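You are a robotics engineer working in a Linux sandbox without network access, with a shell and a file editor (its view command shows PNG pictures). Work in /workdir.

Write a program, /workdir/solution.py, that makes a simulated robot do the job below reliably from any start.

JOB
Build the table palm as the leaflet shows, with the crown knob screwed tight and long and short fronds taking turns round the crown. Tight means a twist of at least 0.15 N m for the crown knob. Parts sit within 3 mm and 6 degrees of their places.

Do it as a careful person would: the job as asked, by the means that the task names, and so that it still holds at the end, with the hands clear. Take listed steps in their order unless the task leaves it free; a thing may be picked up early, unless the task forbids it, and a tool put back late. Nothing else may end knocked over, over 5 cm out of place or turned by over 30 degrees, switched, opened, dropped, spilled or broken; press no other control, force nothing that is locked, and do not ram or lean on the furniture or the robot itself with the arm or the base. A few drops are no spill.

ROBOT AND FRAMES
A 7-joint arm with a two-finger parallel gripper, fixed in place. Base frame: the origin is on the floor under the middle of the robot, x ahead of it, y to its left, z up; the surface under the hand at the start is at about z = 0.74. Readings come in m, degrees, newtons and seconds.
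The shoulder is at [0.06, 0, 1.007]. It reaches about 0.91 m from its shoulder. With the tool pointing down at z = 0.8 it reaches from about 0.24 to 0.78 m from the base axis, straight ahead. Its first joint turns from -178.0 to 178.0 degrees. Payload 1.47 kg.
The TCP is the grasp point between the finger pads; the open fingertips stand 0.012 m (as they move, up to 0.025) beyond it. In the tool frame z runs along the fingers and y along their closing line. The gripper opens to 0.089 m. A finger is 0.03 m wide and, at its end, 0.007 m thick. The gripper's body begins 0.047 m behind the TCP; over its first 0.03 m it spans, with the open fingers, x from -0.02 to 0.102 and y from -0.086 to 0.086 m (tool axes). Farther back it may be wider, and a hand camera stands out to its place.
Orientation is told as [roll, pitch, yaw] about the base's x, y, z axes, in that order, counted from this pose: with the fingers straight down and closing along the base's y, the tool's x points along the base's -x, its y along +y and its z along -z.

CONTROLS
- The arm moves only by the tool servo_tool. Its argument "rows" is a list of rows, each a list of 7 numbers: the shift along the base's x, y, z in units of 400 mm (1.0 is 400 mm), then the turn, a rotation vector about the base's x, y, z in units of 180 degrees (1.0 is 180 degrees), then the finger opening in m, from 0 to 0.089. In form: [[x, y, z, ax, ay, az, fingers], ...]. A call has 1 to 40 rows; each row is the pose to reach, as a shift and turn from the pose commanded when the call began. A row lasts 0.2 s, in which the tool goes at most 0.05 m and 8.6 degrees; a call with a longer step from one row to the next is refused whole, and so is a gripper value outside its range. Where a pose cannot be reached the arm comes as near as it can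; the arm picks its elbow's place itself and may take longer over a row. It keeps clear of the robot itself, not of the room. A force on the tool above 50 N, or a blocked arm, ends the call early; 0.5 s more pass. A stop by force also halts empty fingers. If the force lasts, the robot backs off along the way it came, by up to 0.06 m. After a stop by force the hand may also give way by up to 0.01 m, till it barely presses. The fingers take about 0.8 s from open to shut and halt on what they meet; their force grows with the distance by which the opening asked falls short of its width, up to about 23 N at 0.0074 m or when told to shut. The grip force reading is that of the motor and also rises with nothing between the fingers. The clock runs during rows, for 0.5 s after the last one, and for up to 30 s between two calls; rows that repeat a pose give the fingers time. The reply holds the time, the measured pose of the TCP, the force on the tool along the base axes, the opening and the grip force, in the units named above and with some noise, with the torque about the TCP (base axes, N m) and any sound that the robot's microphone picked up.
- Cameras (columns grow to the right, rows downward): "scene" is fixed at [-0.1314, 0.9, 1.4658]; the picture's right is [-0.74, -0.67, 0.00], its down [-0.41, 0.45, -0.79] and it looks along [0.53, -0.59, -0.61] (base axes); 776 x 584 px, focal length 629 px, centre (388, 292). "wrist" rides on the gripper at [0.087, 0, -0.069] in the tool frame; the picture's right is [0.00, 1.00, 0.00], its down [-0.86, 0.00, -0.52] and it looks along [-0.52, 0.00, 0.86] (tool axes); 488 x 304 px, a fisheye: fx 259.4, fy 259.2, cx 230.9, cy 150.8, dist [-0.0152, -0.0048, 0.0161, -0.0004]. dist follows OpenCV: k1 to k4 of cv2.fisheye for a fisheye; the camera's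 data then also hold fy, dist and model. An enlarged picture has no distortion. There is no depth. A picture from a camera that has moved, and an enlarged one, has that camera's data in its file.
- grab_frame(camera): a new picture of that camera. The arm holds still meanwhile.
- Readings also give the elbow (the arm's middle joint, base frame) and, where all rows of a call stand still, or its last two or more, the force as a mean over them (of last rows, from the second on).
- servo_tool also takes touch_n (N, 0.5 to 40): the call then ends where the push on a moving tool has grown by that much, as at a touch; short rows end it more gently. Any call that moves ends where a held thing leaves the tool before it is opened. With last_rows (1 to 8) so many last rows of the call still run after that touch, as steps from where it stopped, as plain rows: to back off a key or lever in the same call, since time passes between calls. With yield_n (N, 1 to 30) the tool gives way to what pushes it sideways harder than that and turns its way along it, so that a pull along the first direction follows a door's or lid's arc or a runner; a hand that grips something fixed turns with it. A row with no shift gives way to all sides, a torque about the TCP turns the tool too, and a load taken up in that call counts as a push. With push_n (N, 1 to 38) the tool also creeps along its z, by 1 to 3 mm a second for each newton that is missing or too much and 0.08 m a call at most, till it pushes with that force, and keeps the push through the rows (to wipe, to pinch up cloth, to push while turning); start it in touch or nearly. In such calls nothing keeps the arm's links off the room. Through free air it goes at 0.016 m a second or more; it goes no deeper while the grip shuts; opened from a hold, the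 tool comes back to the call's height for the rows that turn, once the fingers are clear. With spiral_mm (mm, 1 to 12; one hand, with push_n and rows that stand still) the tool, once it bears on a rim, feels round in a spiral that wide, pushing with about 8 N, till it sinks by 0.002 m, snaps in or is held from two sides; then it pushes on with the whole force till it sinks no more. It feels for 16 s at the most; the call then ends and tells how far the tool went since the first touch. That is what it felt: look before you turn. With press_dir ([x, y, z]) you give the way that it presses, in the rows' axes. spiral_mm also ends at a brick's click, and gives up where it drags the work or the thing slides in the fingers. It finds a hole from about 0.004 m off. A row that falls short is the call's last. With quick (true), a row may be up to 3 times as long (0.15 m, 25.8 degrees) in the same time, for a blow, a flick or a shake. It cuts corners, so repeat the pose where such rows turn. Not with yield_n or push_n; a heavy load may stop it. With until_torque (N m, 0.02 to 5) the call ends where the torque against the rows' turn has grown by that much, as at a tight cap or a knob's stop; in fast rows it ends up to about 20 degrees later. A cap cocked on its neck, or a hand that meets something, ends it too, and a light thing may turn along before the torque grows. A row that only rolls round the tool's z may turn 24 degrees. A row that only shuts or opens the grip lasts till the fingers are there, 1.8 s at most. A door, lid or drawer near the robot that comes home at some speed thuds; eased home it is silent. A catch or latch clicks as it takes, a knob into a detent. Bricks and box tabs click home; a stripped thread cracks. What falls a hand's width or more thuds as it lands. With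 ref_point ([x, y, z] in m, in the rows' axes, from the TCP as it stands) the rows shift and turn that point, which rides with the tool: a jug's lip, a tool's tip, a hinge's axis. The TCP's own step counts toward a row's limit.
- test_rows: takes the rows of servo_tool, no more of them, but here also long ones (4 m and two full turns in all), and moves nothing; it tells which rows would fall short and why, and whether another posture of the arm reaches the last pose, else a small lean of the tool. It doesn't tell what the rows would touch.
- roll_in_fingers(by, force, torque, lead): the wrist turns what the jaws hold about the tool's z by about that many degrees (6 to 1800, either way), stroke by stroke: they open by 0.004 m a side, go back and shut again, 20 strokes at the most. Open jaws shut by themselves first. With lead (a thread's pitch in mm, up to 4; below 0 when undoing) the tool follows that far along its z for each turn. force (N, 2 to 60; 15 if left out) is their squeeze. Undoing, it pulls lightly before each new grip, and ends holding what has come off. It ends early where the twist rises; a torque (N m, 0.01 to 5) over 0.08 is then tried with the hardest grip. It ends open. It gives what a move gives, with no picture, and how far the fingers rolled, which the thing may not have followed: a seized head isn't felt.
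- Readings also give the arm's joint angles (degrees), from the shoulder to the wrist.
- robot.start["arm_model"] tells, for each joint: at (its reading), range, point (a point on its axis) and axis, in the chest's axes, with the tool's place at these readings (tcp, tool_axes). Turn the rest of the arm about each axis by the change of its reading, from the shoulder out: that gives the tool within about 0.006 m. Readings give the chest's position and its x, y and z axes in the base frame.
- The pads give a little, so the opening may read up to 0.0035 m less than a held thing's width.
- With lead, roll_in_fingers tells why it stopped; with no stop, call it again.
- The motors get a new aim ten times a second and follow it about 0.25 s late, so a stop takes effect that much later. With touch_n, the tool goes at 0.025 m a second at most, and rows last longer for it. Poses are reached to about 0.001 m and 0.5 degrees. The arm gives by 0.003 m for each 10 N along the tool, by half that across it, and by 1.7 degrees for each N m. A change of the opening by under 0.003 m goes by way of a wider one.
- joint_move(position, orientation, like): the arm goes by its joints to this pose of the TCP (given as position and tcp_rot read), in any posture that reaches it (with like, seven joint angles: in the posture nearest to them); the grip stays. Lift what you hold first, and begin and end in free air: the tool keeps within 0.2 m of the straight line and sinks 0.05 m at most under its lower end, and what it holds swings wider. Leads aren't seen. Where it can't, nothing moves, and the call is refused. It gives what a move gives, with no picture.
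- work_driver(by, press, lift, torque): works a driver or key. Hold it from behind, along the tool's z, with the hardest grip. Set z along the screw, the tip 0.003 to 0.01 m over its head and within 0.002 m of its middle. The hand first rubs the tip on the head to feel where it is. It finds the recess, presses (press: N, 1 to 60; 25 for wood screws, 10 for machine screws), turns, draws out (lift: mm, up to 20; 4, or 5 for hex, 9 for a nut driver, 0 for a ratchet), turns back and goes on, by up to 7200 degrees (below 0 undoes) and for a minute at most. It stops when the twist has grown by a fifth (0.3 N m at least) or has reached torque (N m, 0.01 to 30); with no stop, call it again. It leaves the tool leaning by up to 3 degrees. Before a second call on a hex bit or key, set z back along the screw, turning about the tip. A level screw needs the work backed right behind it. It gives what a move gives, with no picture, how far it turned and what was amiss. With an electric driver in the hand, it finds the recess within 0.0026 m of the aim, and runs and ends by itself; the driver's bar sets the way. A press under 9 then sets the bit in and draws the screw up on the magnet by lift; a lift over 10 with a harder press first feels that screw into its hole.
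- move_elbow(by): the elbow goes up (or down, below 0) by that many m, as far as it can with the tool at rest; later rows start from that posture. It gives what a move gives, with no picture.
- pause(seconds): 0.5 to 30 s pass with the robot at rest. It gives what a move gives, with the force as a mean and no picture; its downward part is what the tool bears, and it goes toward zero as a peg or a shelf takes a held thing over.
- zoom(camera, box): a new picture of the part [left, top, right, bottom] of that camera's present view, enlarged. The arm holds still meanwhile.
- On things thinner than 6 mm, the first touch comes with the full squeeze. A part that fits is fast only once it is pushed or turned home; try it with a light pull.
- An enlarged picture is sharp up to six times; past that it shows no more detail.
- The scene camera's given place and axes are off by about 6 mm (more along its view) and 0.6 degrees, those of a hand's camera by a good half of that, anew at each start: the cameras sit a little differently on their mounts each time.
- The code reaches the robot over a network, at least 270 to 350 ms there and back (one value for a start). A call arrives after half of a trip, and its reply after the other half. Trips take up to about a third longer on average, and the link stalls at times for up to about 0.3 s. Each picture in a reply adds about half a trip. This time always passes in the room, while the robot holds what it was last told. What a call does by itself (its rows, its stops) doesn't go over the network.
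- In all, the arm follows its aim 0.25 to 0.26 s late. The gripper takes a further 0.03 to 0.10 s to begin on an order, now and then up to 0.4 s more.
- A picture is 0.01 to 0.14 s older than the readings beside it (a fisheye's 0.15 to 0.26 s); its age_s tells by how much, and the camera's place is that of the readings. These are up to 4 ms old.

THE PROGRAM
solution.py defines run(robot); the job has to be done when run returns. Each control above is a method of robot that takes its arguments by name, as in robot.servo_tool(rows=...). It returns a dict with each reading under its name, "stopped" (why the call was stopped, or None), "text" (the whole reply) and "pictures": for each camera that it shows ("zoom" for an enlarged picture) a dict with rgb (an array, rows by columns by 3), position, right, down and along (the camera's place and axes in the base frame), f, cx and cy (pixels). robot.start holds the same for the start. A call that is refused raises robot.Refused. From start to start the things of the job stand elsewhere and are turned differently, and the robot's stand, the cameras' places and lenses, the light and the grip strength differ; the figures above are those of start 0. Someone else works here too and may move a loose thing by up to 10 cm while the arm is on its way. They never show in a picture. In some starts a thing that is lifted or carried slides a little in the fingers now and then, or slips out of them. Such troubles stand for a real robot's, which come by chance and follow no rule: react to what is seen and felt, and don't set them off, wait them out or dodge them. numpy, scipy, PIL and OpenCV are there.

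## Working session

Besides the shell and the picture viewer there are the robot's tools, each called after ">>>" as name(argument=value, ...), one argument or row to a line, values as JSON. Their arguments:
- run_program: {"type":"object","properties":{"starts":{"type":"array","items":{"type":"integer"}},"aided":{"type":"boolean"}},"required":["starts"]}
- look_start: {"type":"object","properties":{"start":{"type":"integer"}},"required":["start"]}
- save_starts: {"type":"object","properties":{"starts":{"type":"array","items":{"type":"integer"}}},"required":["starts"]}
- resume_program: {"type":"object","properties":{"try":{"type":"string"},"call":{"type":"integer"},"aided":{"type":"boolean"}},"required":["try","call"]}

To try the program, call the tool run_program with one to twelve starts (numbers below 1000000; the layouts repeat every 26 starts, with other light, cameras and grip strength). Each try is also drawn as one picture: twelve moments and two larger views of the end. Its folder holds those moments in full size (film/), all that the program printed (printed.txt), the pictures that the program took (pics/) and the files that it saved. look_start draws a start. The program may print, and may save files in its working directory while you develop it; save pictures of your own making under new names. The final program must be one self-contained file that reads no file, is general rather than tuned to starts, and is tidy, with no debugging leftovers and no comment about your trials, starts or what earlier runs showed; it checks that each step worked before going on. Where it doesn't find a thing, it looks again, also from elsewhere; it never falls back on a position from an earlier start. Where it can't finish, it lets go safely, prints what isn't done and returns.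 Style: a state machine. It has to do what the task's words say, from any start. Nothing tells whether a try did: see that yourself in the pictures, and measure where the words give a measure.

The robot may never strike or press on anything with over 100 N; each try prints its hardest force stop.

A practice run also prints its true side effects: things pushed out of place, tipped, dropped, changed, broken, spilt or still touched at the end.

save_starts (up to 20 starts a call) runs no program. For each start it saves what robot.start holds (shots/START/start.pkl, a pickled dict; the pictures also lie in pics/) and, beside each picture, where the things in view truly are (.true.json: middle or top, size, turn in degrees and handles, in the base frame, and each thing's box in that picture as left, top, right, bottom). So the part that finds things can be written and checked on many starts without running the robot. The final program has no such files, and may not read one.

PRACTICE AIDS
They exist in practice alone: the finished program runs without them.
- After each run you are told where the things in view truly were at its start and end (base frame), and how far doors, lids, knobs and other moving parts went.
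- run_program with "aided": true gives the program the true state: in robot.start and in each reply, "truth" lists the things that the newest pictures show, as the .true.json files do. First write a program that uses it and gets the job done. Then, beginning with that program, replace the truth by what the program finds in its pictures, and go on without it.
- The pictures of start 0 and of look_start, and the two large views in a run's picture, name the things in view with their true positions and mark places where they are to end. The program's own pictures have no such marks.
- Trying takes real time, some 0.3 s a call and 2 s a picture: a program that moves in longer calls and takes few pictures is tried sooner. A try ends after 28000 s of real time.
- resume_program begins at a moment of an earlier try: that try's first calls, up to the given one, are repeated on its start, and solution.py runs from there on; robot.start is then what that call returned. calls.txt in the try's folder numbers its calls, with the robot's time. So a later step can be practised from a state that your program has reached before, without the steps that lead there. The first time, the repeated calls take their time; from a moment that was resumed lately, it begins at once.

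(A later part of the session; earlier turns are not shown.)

```bash
cd /workdir && cat src/i_job.py
```

```text
# ---------------------------------------------------------------- the job

class Job:
    """The state machine. Each state is a method that returns the next one, or None at the end."""
    STEPS = TRUNK + [KNOB] + [LONG] * 4 + [SHORT] * 4
    TIGHT = 0.25
    PATIENCE = 12

    def __init__(self, robot):
        self.arm = Arm(robot)
        self.site = Site(TABLE_HEIGHT, self.arm.joints_model.shoulder, find_facing(robot.start["pictures"]["scene"]))
        self.calibrated, self.must_look = False, True
        self.views, self.failed_holds, self.passed_over, self.empty_places = [], [], [], []
        self.part = self.plan = self.deliver = self.in_hand = self.refuges = self.doubted = None
        self.surveys = self.setbacks = 0

    def run(self):
        state = self.survey
        while state is not None:
            try:
                state = state()
            except (Trouble, ValueError, LookupError, cv2.error) as trouble:
                print(f"{state.__name__}: {trouble}")
                self.setbacks += 1
                self.must_look |= isinstance(trouble, Lost)
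                if state in (self.give_up, self.finish):
                    return
                state = self.recover

    # ---- getting to know the table

    def survey(self):
        """Takes pictures of the whole table, from other places each time."""
        arm, site = self.arm, self.site
        base = site.shoulder * [1, 1, 0] + site.table * Z
        offset = (0, 9, -9)[self.surveys % 3] * (1 if self.setbacks < 4 else 2.5)
        stops = [(75, 0.36, 0.42), (44, 0.36, 0.42), (11, 0.36, 0.42), (-22, 0.36, 0.455), (-55, 0.36, 0.455)]
        stops += [(bearing, 0.66, 0.58) for bearing in (-45, -23, -1, 21, 43, 65)]
        if site.bearing(arm.tool[:3, 3]) < 0:
            stops = stops[4::-1] + stops[:4:-1]
        self.surveys += 1
        self.views, obstacles = [], site.obstacles()
        arm.grip(WIDE_OPEN)
        for bearing, seen, eye in stops:
            azimuth, out = site.facing + bearing + offset, eye + 0.027 * bool(offset)
            target = base + seen * heading(azimuth)
            tools = (arm.eye_pose(target, base + out * heading(side) + 0.47 * Z, side, 24)
                     for side in azimuth - np.sign(bearing) * np.array([0, 10, 20]))
            if any(arm.clearance(obstacles, tool) > 0.025 and arm.travel(tool, obstacles, 0.03) for tool in tools):
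                self.views.append(arm.shoot(target, 0.27))
        self.update_views()
        pot = find_pot(self.views, site.area(), site.table + POT_HEIGHT)
        if pot is None:
            raise Lost("the pot is not in sight")
        if not self.calibrated:
            site.pot = pot
            return self.calibrate
        site.move_pot(pot)
        pot = fit_pot(self.views, pot, 0.002, site.covers()[1:])
        if pot is not None:
            site.move_pot(pot)
        return self.map_table

    def update_views(self):
        for view in self.views:
            view.update()

    def calibrate(self):
        """Looks at the gravel from all round, to learn how the camera sits and how high the table is."""
        arm, site = self.arm, self.site
        centre = site.pot[:3, 3]
        balance(arm.camera, self.views, centre)
        self.update_views()
        site.leaflet = find_leaflet(self.views, site.area(1.15), site.table)
        outward, obstacles, views = azimuth_of(centre - site.shoulder), site.obstacles(), []
        for side, around, slant, distance, bearing in (
                (0, 0, 14, 0.34, 17), (0, 80, 35, 0.34, 17), (90, 90, 28, 0.34, 28), (90, 180, 25, 0.5, 17),
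                (0, 180, 18, 0.42, 22), (-90, 180, 25, 0.5, 17), (-90, -90, 28, 0.34, 28), (0, -80, 35, 0.34, 17)):
            tools = (arm.eye_pose(centre, centre + far * heading(outward + around, 90 - share * slant), outward + side, bearing)
                     for share, far in ((1, distance), (0.6, distance), (0.6, 0.36), (0.2, 0.38)))
            if any(arm.clearance(obstacles, tool) > 0.01 and arm.travel(tool, obstacles) for tool in tools):
                views.append(arm.shoot(centre, 0.09))
        for view in views:
            view.update()
        gravel = calibrate(arm.camera, views, centre)
        if gravel is None:
            raise Lost("the pictures of the gravel do not agree")
        site.pot[2, 3], site.table = gravel, gravel - POT_HEIGHT
        balance(arm.camera, views, centre)
        for view in views:
            view.update()
        pot = find_pot(views, centre + box(0.3, 0.3, 0, 0), gravel)
        pot = None if pot is None else fit_pot(views, pot)
        if pot is None:
            raise Lost("the pot's rim is not in sight")
        site.pot, self.calibrated = pot, True
        self.update_views()
        return self.map_table

    def map_table(self):
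        """Finds the boards and the loose parts in the survey's pictures."""
        site, views = self.site, self.views
        site.loose, site.boards = [], []
        leaflet, rack = find_leaflet(views, site.area(1.15), site.table), find_board(views, site.area(), site.table, RACK_BOARD)
        site.leaflet = site.leaflet if leaflet is None else leaflet
        if rack is not None:
            site.set_rack(rack)
        boards = [(site.rack, RACK_BOARD), (find_board(views, site.area(), site.table, PARTS_BOARD, site.rack), PARTS_BOARD)]
        site.boards = [(T, size) for T, size in boards if T is not None]
        gravel = site.pot[:3, 3]
        grounds = [(site.area(), site.table, False), (gravel + box(0.18, 0.18, 0, 0), gravel[2], True)]
        for area, ground, in_pot in grounds * any(self.missing(kind) for kind in ROUNDS):
            site.loose += find_rounds(views, site, Field(area, 0.002), ground, site.covers()[in_pot:] + site.holder_bodies())
        for area, ground, in_pot in grounds:
            site.loose += find_fronds(views, site, Field(area, 0.004), ground, site.covers()[in_pot:])
        if rack is not None:
            site.set_rack(site.rack)
        if self.doubted is not None and self.missing(self.doubted.kind) <= sum(
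                part.kind is self.doubted.kind and part.is_sure for part in site.loose):
            site.built.remove(self.doubted)
        self.doubted = None
        site.loose = [part for part in site.loose if part.is_sure or self.missing(part.kind) > sum(
            other.kind is part.kind and self.trust(other) > self.trust(part) for other in site.loose)]
        self.passed_over, self.must_look = [], False
        return self.measure_crown if any(part.kind is KNOB for part in site.built) else self.choose

    def missing(self, kind):
        """How many parts of this kind are not known to be built in."""
        return self.STEPS.count(kind) - sum(part.kind is kind and part is not self.doubted for part in self.site.built)

    def is_due(self, part):
        return part.kind is self.STEPS[len(self.site.built)]

    def trust(self, part):
        """Less for a part at a place where a close look has shown none before."""
        return part.quality - sum(np.linalg.norm(part.middle - place) < 0.03 for place in self.empty_places)

    def measure_crown(self):
        """Finds how the crown stands and is turned, once the knob holds it."""
        arm, site = self.arm, self.site
        crown, obstacles, views = site.crown(), site.obstacles(), []
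        for _ in range(3):
            views.append(arm.look(apply(crown.pose, CROWN.height * Z), 0.05, obstacles, 0.24, 14, views))
        site.move_crown(guess_crown(views, self.views, site))
        T = fit_crown(views, site)
        if T is None:
            raise Lost("the crown's slots are not in sight")
        site.move_crown(T)
        return self.look_ahead

    def look_ahead(self):
        """Marks the fronds that the growing palm would leave the hand no room to pick up, or to set upright."""
        site = self.site
        for part in site.loose:
            distance = site.from_palm(part.middle)
            part.cornered = isinstance(part.kind, Frond) and distance < 0.15 and (
                (distance < 0.07 and part.tilt > 45) or not Planner(self.arm, site.grown(part), part).can_pick())
        return self.choose

    # ---- picking a part up

    def choose(self):
        """Takes the next step of the leaflet and a part for it: one that would get cornered, else the handiest."""
        site = self.site
        if len(site.built) == len(self.STEPS):
            return self.finish
        kind = self.STEPS[len(site.built)]
        parts = [part for part in site.loose if self.passed_over.count(part) < 2]
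        parts = [part for part in parts if part.cornered] or [part for part in parts if part.kind is kind] or [
            part for part in parts if {part.kind, kind} <= set(ROUNDS) and part.kind.tints is kind.tints and not part.inspected]
        if not parts:
            raise Lost(f"no {kind.name} is in sight and in reach")
        self.part = min(parts, key=lambda part: np.linalg.norm(part.middle - self.arm.tool[:3, 3]) - 3 * part.pose[2, 2]
                        - (site.holder_of(part) is not None) + 10 * self.passed_over.count(part) - 7 * min(self.trust(part), 0.9))
        return self.inspect

    def inspect(self):
        """Looks closely at the part and plans what to do with it."""
        arm, site, part = self.arm, self.site, self.part
        obstacles, self.views = site.obstacles(), []
        for _ in range(2):
            self.views.append(arm.look(part.middle, self.span(part), obstacles, 0.28, 25, self.views))
        self.empty_places.append(part.middle)
        if isinstance(part.kind, Round):
            found = identify(self.views, site, part.middle, 0.012, site.covers(part), range(15, 180, 15))
            if found is None:
                raise Lost(f"the {part.kind.name} is not where it was")
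            part.kind, part.pose, part.inspected = found.kind, found.pose, True
        self.refine(self.views)
        self.empty_places.pop()
        if not (self.is_due(part) or part.cornered):
            return self.choose
        for plan, self.deliver in self.ways(Planner(arm, site, part, self.failed_holds)):
            self.plan = plan()
            if self.plan is not None:
                return self.inspect_holder if self.deliver == self.park else self.pick
        self.passed_over.append(part)
        return self.choose

    def ways(self, planner):
        """What can be done with the part, the most direct first: how to plan it and the state that does it.

        A part that only needs more room waits till the others of its kind have had their turn.
        """
        part, arm, site = self.part, self.arm, self.site
        detours = [] if part.moved else [(planner.to_move, self.set_down)]
        if isinstance(part.kind, Round):
            way = (planner.to_screw, self.screw) if part.kind is KNOB else (planner.to_thread, self.thread)
            turning = Planner(arm, site, part, self.failed_holds, holds=turning_holds(part.kind)).to_stand, self.set_down
            way, detours = (way, detours + [turning]) if part.tilt < 30 else (turning, [])
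        else:
            twisting = Planner(arm, site, part, self.failed_holds, levelling(part))
            detours += [(twisting.to_park, self.park), (twisting.to_move, self.set_down)]
            if part.pose[2, 2] < -0.3:
                way = planner.to_turn_over, self.turn_over
            elif abs(part.pose[2, 1]) > 0.7 or not self.is_due(part):
                way = planner.to_park, self.park
            else:
                way, detours = (planner.to_plant, self.plant), [(planner.to_park, self.park)] + detours
        waits = part not in self.passed_over and not part.cornered and sum(other.kind is part.kind for other in site.loose) > 1
        return [way] if waits else [way] + detours

    def inspect_holder(self):
        """Finds the holder that the frond is to stand in, as the rack is light and may have shifted."""
        arm, site, views = self.arm, self.site, []
        holder = site.holder_of(Part(self.part.kind, self.plan.goal))
        for _ in range(2):
            views.append(arm.look(holder[:3, 3], 0.04, site.obstacles(), 0.24, 16, views))
        found = fit_holder(views, holder, site)
        if found is None:
            raise Lost("the holder is not where it was")
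        site.move_rack(found[:3, 3] - holder[:3, 3])
        self.plan.goal = shifted(self.plan.goal, found[:3, 3] - holder[:3, 3])
        return self.pick

    @staticmethod
    def span(part):
        return part.kind.reach + 0.022

    def refine(self, views):
        found = refit(views, self.part, self.site)
        if found is None:
            raise Lost(f"the {self.part.kind.name} is not where it was")
        self.part.pose = found.pose

    def pick(self):
        """Checks once more that the part is still there, and grips it."""
        arm, site, part, plan, hold = self.arm, self.site, self.part, self.plan, self.plan.hold
        grasp = plan.twist @ hold.grasp
        self.failed_holds.append(part.pose @ grasp)
        arm.opening = plan.opening
        if not arm.travel(backed(part.pose @ grasp, Planner.APPROACH), site.obstacles()):
            raise Trouble(f"there is no way to the {part.kind.name}")
        view = arm.shoot(part.middle, self.span(part))
        if not still_there(view, part, site):
            raise Lost(f"the {part.kind.name} has been moved")
        self.refine(self.views + [view])
        tool = part.pose @ grasp
        arm.line(backed(tool, 0.04))
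        if arm.line(tool, step=0.005, touch_n=4) and gap(arm.tool, tool)[0] > 0.002:
            arm.line(backed(tool, Planner.APPROACH))
            raise Trouble(f"the fingers met something before the {part.kind.name}")
        arm.settle(tool)
        self.in_hand = inverse(arm.tool) @ part.pose @ plan.twist
        self.in_hand[1, 3] = inverse(hold.grasp)[1, 3]
        arm.grip(0.0)
        if not -0.004 < arm.width - hold.width < 0.007 or arm.width < 0.004:
            arm.grip(plan.opening)
            arm.line(backed(tool, Planner.APPROACH))
            raise Lost(f"the fingers have no proper hold of the {part.kind.name}")
        site.loose.remove(part)
        part.cornered = False
        arm.load, self.refuges = apply(self.in_hand, part.kind.cloud), self.refuges_from(part.pose)
        return self.lift

    def lift(self):
        """Lifts the part. A frond in a holder is set straight first, and put back if the rack comes along."""
        arm, part = self.arm, self.part
        stands = isinstance(part.kind, Frond) and (part.tilt < 9 or self.site.holder_of(part) is not None)
        if stands:
            held = arm.tool @ self.in_hand
            arm.line(self.tool_for(upright(held, apply(held, -Frond.TAB / 2 * Z) + Frond.TAB / 2 * Z)))
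        else:
            arm.line(shifted(arm.aim, 0.004 * Z + Planner(arm, self.site, part).way_up(arm.tool, arm.width)), step=0.008)
        low = arm.aim.copy()
        arm.line(shifted(low, 0.024 * Z), step=0.006)
< truncated lines 289-316 >
...d arm.joints_model.is_easy(tool)
                    and all(arm.clearance(obstacles, shifted(tool, height * Z)) > 0.02 for height in (0, 0.08, 0.16))):
                arm.travel(tool, obstacles)
                return

    def load_bodies(self):
        return self.part.kind.bodies(self.arm.tool @ self.in_hand)

    def check_load(self):
        """Looks how the part really sits in the fingers."""
        arm = self.arm
        held = Part(self.part.kind, arm.tool @ self.in_hand)
        view = arm.shoot(held.middle, self.span(held))
        self.in_hand = inverse(arm.tool) @ fit_in_hand(view, held, self.site)
        arm.load = apply(self.in_hand, held.kind.cloud)

    def check_pot(self):
        """Makes sure that the pot still stands where it did, and takes its place afresh."""
        arm, site = self.arm, self.site
        view = arm.shoot(site.pot[:3, 3], 0.09)
        pot = fit_pot([view], site.pot, covers=self.load_bodies() + site.covers()[1:])
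        if pot is None:
            raise Lost("the pot is not where it was")
        site.move_pot(pot)

    def press_down(self, tool, touch):
        """Lowers the load towards this pose of the tool till it bears on something."""
        arm = self.arm
        for _ in range(6):
            height = arm.tool[2, 3]
            if not arm.line(tool, step=0.004, touch_n=touch) or height - arm.tool[2, 3] < 0.001:
                break

    def lower_onto(self, goal, depth, entered, touch, play):
        """Lowers the load from the goal by the depth, trying where the opening most likely is. Returns how far it went.

        It has entered where it goes deeper than was to be expected of a miss, or than it did elsewhere.
        play tells how far off it may be and still enter; a push from the side tells which way it is off.
        """
        arm, start, tries = self.arm, self.tool_for(goal), []
        offsets = 0.0003 * grid(range(-25, 26), range(-25, 26), [0]).reshape(51, 51, 3)
        along_pads = offsets @ unit(np.cross(start[:3, 1], Z))
        belief = (1 + ((offsets ** 2).sum(2) - 0.6 * along_pads ** 2) / 0.0017 ** 2) ** -2.5

        def probe(offset):
            height = max(0.012, 0.004 - min(tries, default=[0])[0]) * Z
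            if tries:
                arm.line(shifted(arm.aim, (start[2, 3] - arm.aim[2, 3]) * Z + height), step=0.008)
            arm.line(shifted(start, offset + height))
            arm.settle(shifted(start, offset + height))
            self.press_down(shifted(start, offset - depth * Z), touch)
            return start[2, 3] - arm.tool[2, 3]

        for count in range(18):
            offset = offsets.reshape(-1, 3)[cv2.GaussianBlur(belief, (0, 0), play / 0.0006).argmax()]
            tries.append((probe(offset), count, offset))
            *misses, deepest = sorted(tries)
            if deepest[0] > np.clip(np.median([miss[0] for miss in misses] or [0]) + entered + 0.002, -0.005, entered):
                return deepest[0] if deepest[1] == count else probe(deepest[2])
            if count > 1 and deepest[0] < -0.011:
                break
            arm.command("pause", seconds=0.8)
            beside, push = offsets - (arm.tool[:3, 3] - start[:3, 3]) * [1, 1, 0], arm.force * [1, 1, 0]
            belief *= 1 - 0.95 * np.exp(-(np.linalg.norm(beside, axis=2) / play) ** 4)
            if np.linalg.norm(push) > 0.8:
                belief *= 1 + 5 * np.exp(-(np.linalg.norm(beside - 1.2 * play * unit(push), axis=2) / play) ** 2)
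        arm.line(shifted(arm.aim, 0.03 * Z))
        raise Lost(f"the {self.part.kind.name} does not go in")

    def let_go(self, spare, away):
        """Opens the fingers and draws the hand away. The part keeps the pose in which it was held."""
        arm = self.arm
        self.part.pose, arm.load = arm.tool @ self.in_hand, None
        arm.grip(arm.width + spare)
        arm.line(shifted(arm.aim, 0.02 * unit(away)), step=0.01)
        arm.line(shifted(arm.aim, away - 0.02 * unit(away)))

    def build_in(self, T):
        """Counts the part as built in. Till it is seen there, it counts only if it is not found on the table."""
        self.part.pose, self.doubted = T, self.part
        self.site.built.append(self.part)

    def confirm(self, seen):
        if not seen:
            raise Lost(f"the {self.part.kind.name} is not seen in its place")
        self.failed_holds, self.passed_over, self.setbacks, self.doubted = [], [], 0, None

    # ---- the steps of the leaflet

    def hold_over_rod(self):
        """Brings the part over the rod and returns the pose in which it stands upright on the rod's tip."""
        self.carry_low()
        self.carry(shifted(self.plan.goal, 0.025 * Z))
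        self.check_pot()
        self.check_load()
        return upright(self.arm.tool @ self.in_hand, self.site.pot[:3, 3] + Site.ROD_LENGTH * Z)

    def thread(self):
        """Leads a part of the trunk down the rod, as far as the hand has room."""
        arm, site = self.arm, self.site
        goal, obstacles = self.hold_over_rod(), site.obstacles()
        depth = next((depth for depth in np.arange(goal[2, 3] - site.seat(), 0, -0.002)
                      if obstacles.hand(shifted(self.tool_for(goal), -depth * Z), arm.width) > 0.005), 0.03)
        self.lower_onto(goal, depth, Site.STUD_LENGTH + 0.006, touch=6, play=0.002)
        self.let_go(0.014, (depth + 0.045) * Z)
        self.build_in(upright(self.part.pose, [*site.pot[:2, 3], site.seat()]))
        return self.check_trunk

    def check_trunk(self):
        """Sees that the part has come to rest on the one before."""
        arm, site, part = self.arm, self.site, self.part
        views, seen = [], False
        while not seen and len(views) < 3:
            views.append(arm.look(part.middle, 0.11, site.obstacles(), 0.28, 16, views))
            pot = fit_pot(views[-1:], site.pot, covers=site.covers()[1:])
            if pot is not None:
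                site.move_pot(pot)
                seen = on_trunk(views[-1], part)
        self.confirm(seen)
        return self.choose

    def screw(self):
        """Sets the knob on the stud."""
        if self.lower_onto(self.hold_over_rod(), 0.014, 0.002, touch=3, play=0.0009) > 0.012:
            self.arm.line(shifted(self.arm.aim, 0.04 * Z))
            raise Lost("the knob has met no stud")
        self.part.pose, self.arm.load = self.arm.tool @ self.in_hand, None
        return self.tighten

    def tighten(self):
        arm, site = self.arm, self.site
        for _ in range(6):
            if "twist" in (arm.command("roll_in_fingers", by=900, force=20, torque=self.TIGHT, lead=1)["stopped"] or ""):
                break
        else:
            raise Trouble("the knob does not come tight")
        arm.opening = arm.width
        arm.grip(KNOB.width + 0.02)
        arm.line(shifted(arm.aim, 0.07 * Z))
        self.build_in(pose(None, [*site.pot[:2, 3], site.seat()]))
        return self.check_knob

    def check_knob(self):
        """Sees that the knob has gone down onto the crown."""
        arm, site, knob = self.arm, self.site, self.part
        views = [arm.look(knob.middle, 0.04, site.obstacles(), 0.24, 50)]
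        T, overlap, _ = fit_outline(views, KNOB, knob.pose, SHIFT, (0.002, 0.001, 0.0005), brassiness, (), np.array([3, 3, 0.02]))
        self.confirm(overlap > 0.7 and abs(T[2, 3] - knob.pose[2, 3]) < 0.0042)
        return self.measure_crown

    def push_home(self, goal, force):
        """Sets the tab of the frond in the hand into a slot. Where it binds, it may turn in the fingers."""
        arm = self.arm
        if self.site.obstacles().hand(self.tool_for(goal), arm.width + RELEASE) < -0.002:
            raise Trouble("the frond sits so in the fingers that they have no room")
        if self.lower_onto(shifted(goal, Frond.TAB * Z), Frond.TAB + 0.007, 0.005, touch=3, play=0.0012) > Frond.TAB + 0.005:
            arm.line(shifted(arm.aim, 0.04 * Z))
            raise Lost("the tab has met no slot")
        beyond = shifted(arm.aim, (self.tool_for(goal)[2, 3] - arm.aim[2, 3] - 0.006) * Z)
        self.press_down(beyond, force)
        if arm.tool[2, 3] - self.tool_for(goal)[2, 3] > 0.003:
            arm.ease_grip()
            self.press_down(beyond, force / 2)
        if arm.tool[2, 3] - self.tool_for(goal)[2, 3] > 0.008:
            arm.grip(0.0)
            arm.line(shifted(arm.aim, 0.04 * Z), step=0.008)
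            raise Lost("the tab sticks at the mouth of the slot")
        self.let_go(RELEASE, -Planner.APPROACH * arm.aim[:3, 2])

    def plant(self):
        """Pushes a frond into its slot in the crown, after a look from beside it that the palm is still there."""
        arm, site, goal = self.arm, self.site, self.plan.goal
        points = apply(self.tool_for(goal), arm.outline())
        above = (site.canopy(points) - points[:, 2]).max() + 0.005
        aside = goal[:3, 1] * np.sign(goal[:3, 1] @ (site.shoulder - goal[:3, 3]))
        inward = unit((site.shoulder - goal[:3, 3]) * [1, 1, 0])
        self.carry(*(shifted(goal, shift + height * Z) for height in (above, 0.075)
                     for shift in (0.08 * aside, 0.05 * (aside + inward), 0.03 * aside, -0.06 * aside)))
        if not palm_still_there(arm.shoot(site.crown().middle, 0.09), site, self.load_bodies()):
            raise Lost("the palm is not where it was")
        self.carry(*(shifted(goal, height * Z) for height in (above, 0.075, 0.05)))
        self.check_load()
        self.push_home(goal, 10)
        self.build_in(goal @ Frond.SAG)
        return self.check_frond

    def check_frond(self):
        """Sees that the frond stands home in its slot, and takes it again if it stands there otherwise."""
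        arm, site, frond = self.arm, self.site, self.part
        obstacles, views = site.obstacles(), []
        for _ in range(2):
            views.append(arm.look(apply(frond.pose, 0.03 * X), 0.1, obstacles, 0.26, 25, views))
        T = fit_crown(views, site)
        if T is not None:
            site.move_crown(T)
        found = max(fit_frond(views, frond, site, site.covers(frond), (0.003, 0.0015, 0.0007)),
                    fit_frond(views, frond, site, site.covers(frond), (0.0015, 0.0007), stiffness=0.5), key=lambda fit: fit.quality)
        distance, angle = gap(found.pose, frond.pose)
        if found.quality > 0.6 and (distance > 0.0023 or angle > 3.5):
            site.built.remove(frond)
            site.loose.append(found)
            self.doubted = None
            raise Trouble(f"the {frond.kind.name} is not home in its slot")
        self.confirm(found.quality > 0.6)
        return self.choose

    # ---- bringing a part to where it can be used

    def leave_loose(self):
        """Counts the part among the loose ones again. Too many such detours end the job."""
        self.site.loose.append(self.part)
        self.setbacks += 1
        if self.setbacks > self.PATIENCE:
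            return self.give_up
        return self.survey if self.must_look else self.inspect

    def park(self):
        """Stands a frond in an empty holder."""
        self.carry(shifted(self.plan.goal, 0.05 * Z))
        self.check_load()
        self.push_home(self.plan.goal, 5)
        self.part.pose = self.plan.goal
        return self.leave_loose

    def set_down(self):
        arm, tool = self.arm, self.tool_for(self.plan.goal)
        self.carry(shifted(self.plan.goal, 0.04 * Z))
        arm.line(shifted(tool, 0.012 * Z))
        self.press_down(shifted(tool, -(Planner.DROP + 0.004) * Z), touch=2)
        self.let_go(0.012, -Planner.APPROACH * arm.aim[:3, 2])
        self.part.moved = True
        return self.leave_loose

    def turn_over(self):
        """Stands a frond on the tip of its blade and lets it swing in a light grip till it lies on its belly."""
        arm, kind, hold, goal = self.arm, self.part.kind, self.plan.hold, self.plan.goal
        self.carry(*(shifted(goal, height * Z) for height in (0.04, 0.06, 0.025)))
        arm.line(shifted(goal @ hold.grasp, 0.014 * Z))
        arm.ease_grip()
        self.press_down(shifted(goal @ hold.grasp, -0.003 * Z), touch=2)
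        shares, higher = np.linspace(0, 1, 25), (arm.tool[2, 3] - (goal @ hold.grasp)[2, 3]) * Z
        path = laying_down(kind, hold, goal, shares, press=0.002)
        arm.follow([shifted(tool, (1 - share) * higher) for tool, share in zip(path, shares)])
        self.let_go(0.012, Planner.APPROACH * Z)
        self.part.pose = on_tip(kind, apply(goal, kind.tip) * [1, 1, 0] + apply(goal, kind.blade_cloud)[:, 2].min() * Z,
                                azimuth_of(goal[:3, 1]) - 90, kind.belly_pitch)
        return self.leave_loose

    # ---- when something has gone wrong, and the end

    def recover(self):
        """Puts down what the hand holds, then goes on from the survey or the next part."""
        self.must_look |= self.doubted is not None
        if self.arm.load is not None:
            self.plan.goal, state = next(self.refuges, (None, self.give_up))
            return state
        if self.setbacks > self.PATIENCE:
            return self.give_up
        return self.survey if self.must_look else self.choose

    def refuges_from(self, origin):
        """Where to leave the part in the hand, with the state that does it: where it came from, or else at a free place."""
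        arm, site, part = self.arm, self.site, self.part
        stood = site.holder_of(Part(part.kind, origin)) is not None
        lay = not stood and origin[2, 3] < site.table + 0.1
        if stood:
            yield upright(origin, apply(origin, -Frond.TAB / 2 * Z) + Frond.TAB / 2 * Z), self.park
        if lay and Planner(arm, site, part).may_lie(origin):
            yield origin, self.set_down
        for _ in range(2):
            part.pose = arm.tool @ self.in_hand
            plan = Planner(arm, site, part).to_move([(0, self.plan.opening, self.plan.hold.as_held(self.in_hand))])
            if plan is not None:
                yield plan.goal, self.set_down
            if lay:
                yield origin, self.set_down

    def finish(self):
        """Takes the hand well clear of the palm."""
        arm, site = self.arm, self.site
        palm, obstacles = site.bearing(site.pot[:3, 3]), site.obstacles()
        for bearing, height in itertools.product(sorted((palm - 45, palm + 45), key=abs), (0.38, 0.2)):
            out = heading(site.facing + bearing)
            if arm.travel(pose(frame(-Z, out), site.shoulder * [1, 1, 0] + 0.38 * out + (site.table + height) * Z), obstacles):
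                break
        return None

    def give_up(self):
        left = self.STEPS[len(self.site.built):]
        print("Not done:", ", ".join(kind.name for kind in left))
        if self.arm.load is not None:
            self.press_down(shifted(self.arm.aim, (self.site.table - self.arm.aim[2, 3]) * Z), touch=3)
            self.let_go(0.012, 0.06 * Z)
        return None if self.site.pot is None else self.finish


def run(robot):
    Job(robot).run()
```

```bash
cd /workdir && sed -n 285,320p src/i_job.py && cat src/f_site.py
```

```text
        else:
            arm.line(shifted(arm.aim, 0.004 * Z + Planner(arm, self.site, part).way_up(arm.tool, arm.width)), step=0.008)
        low = arm.aim.copy()
        arm.line(shifted(low, 0.024 * Z), step=0.006)
        if stands and arm.weight() > 0.7:
            arm.line(low, step=0.004)
            self.let_go(RELEASE, -Planner.APPROACH * low[:3, 2])
            raise Lost("the frond sticks in its holder")
        arm.line(shifted(arm.aim, 0.025 * Z))
        if isinstance(part.kind, Frond) and arm.width > self.plan.hold.width + 0.0014 and self.deliver != self.set_down:
            raise Trouble(f"the {part.kind.name} has rolled between the fingers")
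        return self.deliver

    # ---- carrying and letting go

    def tool_for(self, goal):
        return goal @ inverse(self.in_hand)

    def carry(self, *goals):
        """Carries the load to the first of these poses that the arm finds a way to."""
        obstacles = self.site.obstacles()
        if not any(self.arm.travel(self.tool_for(goal), obstacles) for goal in goals):
            raise Trouble(f"there is no way to where the {self.part.kind.name} is to go")

    def carry_low(self):
        """Brings the load near to the pot before it is raised, so that it has not far to fall."""
        arm, site = self.arm, self.site
        away, obstacles = (arm.aim[:3, 3] - site.pot[:3, 3]) * [1, 1, 0], site.obstacles()
        for distance, rise in itertools.product(np.arange(0.16, np.linalg.norm(away) - 0.05, 0.02), (0, 0.02)):
            tool = pose(self.tool_for(self.plan.goal)[:3, :3], arm.aim[:3, 3] - away + distance * unit(away) + rise * Z)
            points = apply(tool, arm.outline())
            if ((points[:, 2] > site.canopy(points)).all() and arm.joints_model.is_easy(tool)
                    and all(arm.clearance(obstacles, shifted(tool, height * Z)) > 0.02 for height in (0, 0.08, 0.16))):
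                arm.travel(tool, obstacles)
                return



# ---------------------------------------------------------------- what stands on the table

class Site:
    """All that is known of the table and the things on it, and of the robot's own column and mast."""
    ROD_RADIUS, ROD_LENGTH, STUD_LENGTH, SPREAD = 0.005, 0.184, 0.013, 0.145
    MAST = -0.17, 0.17

    def __init__(self, table, shoulder, facing):
        self.table, self.shoulder, self.facing = table, shoulder, facing
        self.pot = self.leaflet = self.rack = None
        self.boards, self.loose, self.built = [], [], []

    def area(self, reach=0.86):
        """The outline of where things may be: within this reach of the shoulder, on the table's side of the robot."""
        ahead, points = heading(self.facing), self.shoulder + circle(reach, count=48)
        return points + np.outer(np.maximum(0.14 - points @ ahead, 0), ahead)

    def bearing(self, point):
        """By what angle a point lies to the left of the line that leads from the shoulder square across the table."""
        return wrap(azimuth_of(point - self.shoulder) - self.facing)

    def floor(self, points):
        """The height of what lies under each point: the table, a board or the gravel."""
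        heights = np.full(len(points), self.table)
        for T, size in self.boards:
            heights[(np.abs(apply(inverse(T), points)[:, :2]) < np.array(size) / 2).all(1)] = T[2, 3]
        heights[np.linalg.norm(points[:, :2] - self.pot[:2, 3], axis=1) < GRAVEL_RADIUS] = self.pot[2, 3]
        return heights

    def inside(self, points):
        """How far each point lies within the part of the table that the boards, the pot and the leaflet mark out."""
        marks = [apply(T, box(*size, 0, 0)) for T, size in self.boards] + [apply(self.pot, circle(POT_RADIUS))]
        if self.leaflet is not None:
            marks.append(apply(self.leaflet, box(0, SHEET_WIDTH, 0, 0)))
        sides = ConvexHull(np.vstack(marks)[:, :2]).equations
        return -(points[:, :2] @ sides[:, :2].T + sides[:, 2]).max(1)

    def holders(self):
        return [] if self.rack is None else [self.rack @ pose(None, place) for place in HOLDERS]

    def holder_of(self, frond):
        return next((holder for holder in self.holders()
                     if gap(holder, frond.pose)[0] < 0.009 and frond.pose[2, 2] > 0.95), None)

    def pot_bodies(self):
        return [apply(self.pot, lathed((60, -38), (76, -4), (76, 0))),
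                apply(self.pot, lathed((5, 0), (5, 1000 * self.ROD_LENGTH)))]

    def leaflet_bodies(self):
        if self.leaflet is None:
            return []
        front = sheet_points((0, SHEET_LENGTH), (-SHEET_WIDTH / 2, SHEET_WIDTH / 2))
        return [apply(self.leaflet, np.vstack([front, front * [1.4, 1, 0]]))]

    def holder_bodies(self):
        return [apply(holder, box(*HOLDER_SIZE, -HOLDER_HEIGHT, 0)) for holder in self.holders()]

    def move_pot(self, T):
        for part in self.built:
            part.pose = shifted(part.pose, T[:3, 3] - self.pot[:3, 3])
        self.pot = T

    def set_rack(self, T):
        """Of the two ways round, takes the one with more fronds in the holders, else the one nearer to the last."""
        def fit(candidate):
            self.rack = candidate
            return sum(self.holder_of(part) is not None for part in self.loose if part.kind in (LONG, SHORT)), candidate[:3, 0] @ last

        last = heading(self.facing) if self.rack is None else self.rack[:3, 0]
        self.rack = max(T, T @ pose(spin(180 * Z)), key=fit)

    def move_rack(self, by):
        self.rack[:3, 3] += by

    def move_crown(self, T):
        """The pot and all that is built go along with the crown."""
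        move = T @ inverse(self.crown().pose)
        self.pot = move @ self.pot
        for part in self.built:
            part.pose = move @ part.pose

    def seat(self):
        """The height at which the next part of the trunk comes to rest."""
        return self.pot[2, 3] + sum(part.kind.height for part in self.built if part.kind in TRUNK)

    def planted(self):
        return [part for part in self.built if isinstance(part.kind, Frond)]

    def crown(self):
        return next(part for part in self.built if part.kind is CROWN)

    def slots(self):
        return [self.crown().pose @ slot for slot in SLOTS]

    def free_slots(self, kind):
        """The empty slots that this kind of frond may take, long and short taking turns."""
        slots = self.slots()
        taken = {min(range(8), key=lambda k: gap(slots[k], frond.pose)[0]): frond.kind for frond in self.planted()}
        return [slot for k, slot in enumerate(slots)
                if k not in taken and all((k - j) % 2 == (other is not kind) for j, other in taken.items())]

    def grown(self, frond):
        """The palm as it may be by the time of this frond, with nothing else lying about."""
        site = copy.copy(self)
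        site.loose = []
        site.built = self.built + [Part(kind, slot) for kind in {LONG, frond.kind} for slot in self.free_slots(kind)]
        return site

    def from_palm(self, points):
        """How far the points lie outside the spread of the finished palm."""
        return np.linalg.norm(points[..., :2] - self.pot[:2, 3], axis=-1) - self.SPREAD

    def canopy(self, points):
        """Heights that are safe even if someone has moved the pot or a part."""
        heights = np.full(len(points), self.table + (0.04 if self.loose else 0.115))
        tops = [(part.middle, 0.1 + part.kind.reach, apply(part.pose, part.kind.points)[:, 2].max()) for part in self.loose]
        if self.pot is not None:
            tops.append((self.pot[:3, 3], 0.25 if self.planted() else 0.135,
                         max([self.pot[2, 3] + self.ROD_LENGTH] + [part.cloud[:, 2].max() for part in self.built])))
        for middle, radius, top in tops:
            heights = np.maximum(heights, (top + 0.008) * (np.linalg.norm(points[:, :2] - middle[:2], axis=1) < radius))
        return heights

    def obstacles(self, without=None):
        base = self.shoulder * [1, 1, 0]
        column = np.vstack([circle(0.07, z, 24) for z in np.arange(0.75, 1.11, 0.02)])
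        clouds = [(base + column, 0.01), (base + grid(*self.MAST, np.arange(0.75, 1.6, 0.01)), 0.025)]
        if self.pot is None:
            return Obstacles(clouds, lambda points: self.table + 0.235, self.canopy)
        bowl = np.vstack([circle(r, 0, 80) for r in np.arange(POT_RADIUS, 0, -0.008)] + [circle(0.07, -0.018, 80)])
        clouds += [(apply(self.pot, bowl), 0.002),
                   (apply(self.pot, grid([0], [0], np.arange(0, self.ROD_LENGTH, 0.004))), self.ROD_RADIUS)]
        if self.leaflet is not None:
            sheet = sheet_points(np.linspace(0, SHEET_LENGTH, 20), np.linspace(-SHEET_WIDTH / 2, SHEET_WIDTH / 2, 28))
            clouds.append((apply(self.leaflet, np.vstack([sheet, sheet[::3] * [1.4, 1, 0]])), 0.012))
        for T, (length, width) in self.boards:
            rim = grid(np.linspace(-0.5, 0.5, 61), np.linspace(-0.5, 0.5, 61), [0])
            clouds.append((apply(T, rim[np.abs(rim).max(1) == 0.5] * [length, width, 0] - 0.003 * Z), 0.001))
        block = grid(*(np.linspace(-side / 2, side / 2, 6) for side in HOLDER_SIZE), (0, -0.008))
        clouds += [(apply(holder, block), 0.0) for holder in self.holders()]
        clouds += [(part.cloud, 0.0) for part in self.loose + self.built if part is not without]
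        return Obstacles(clouds, self.floor, self.canopy)

    def covers(self, part=None):
        """Bodies that may hide this part, or be taken for it."""
        in_pot = part in self.loose and self.floor(part.middle[None])[0] == self.pot[2, 3]
        return self.pot_bodies()[int(in_pot):] + self.leaflet_bodies() + [
            body for other in self.loose + self.built
            if other is not part and (part is None or np.linalg.norm(other.middle - part.middle) < 0.25)
            for body in other.bodies]
```

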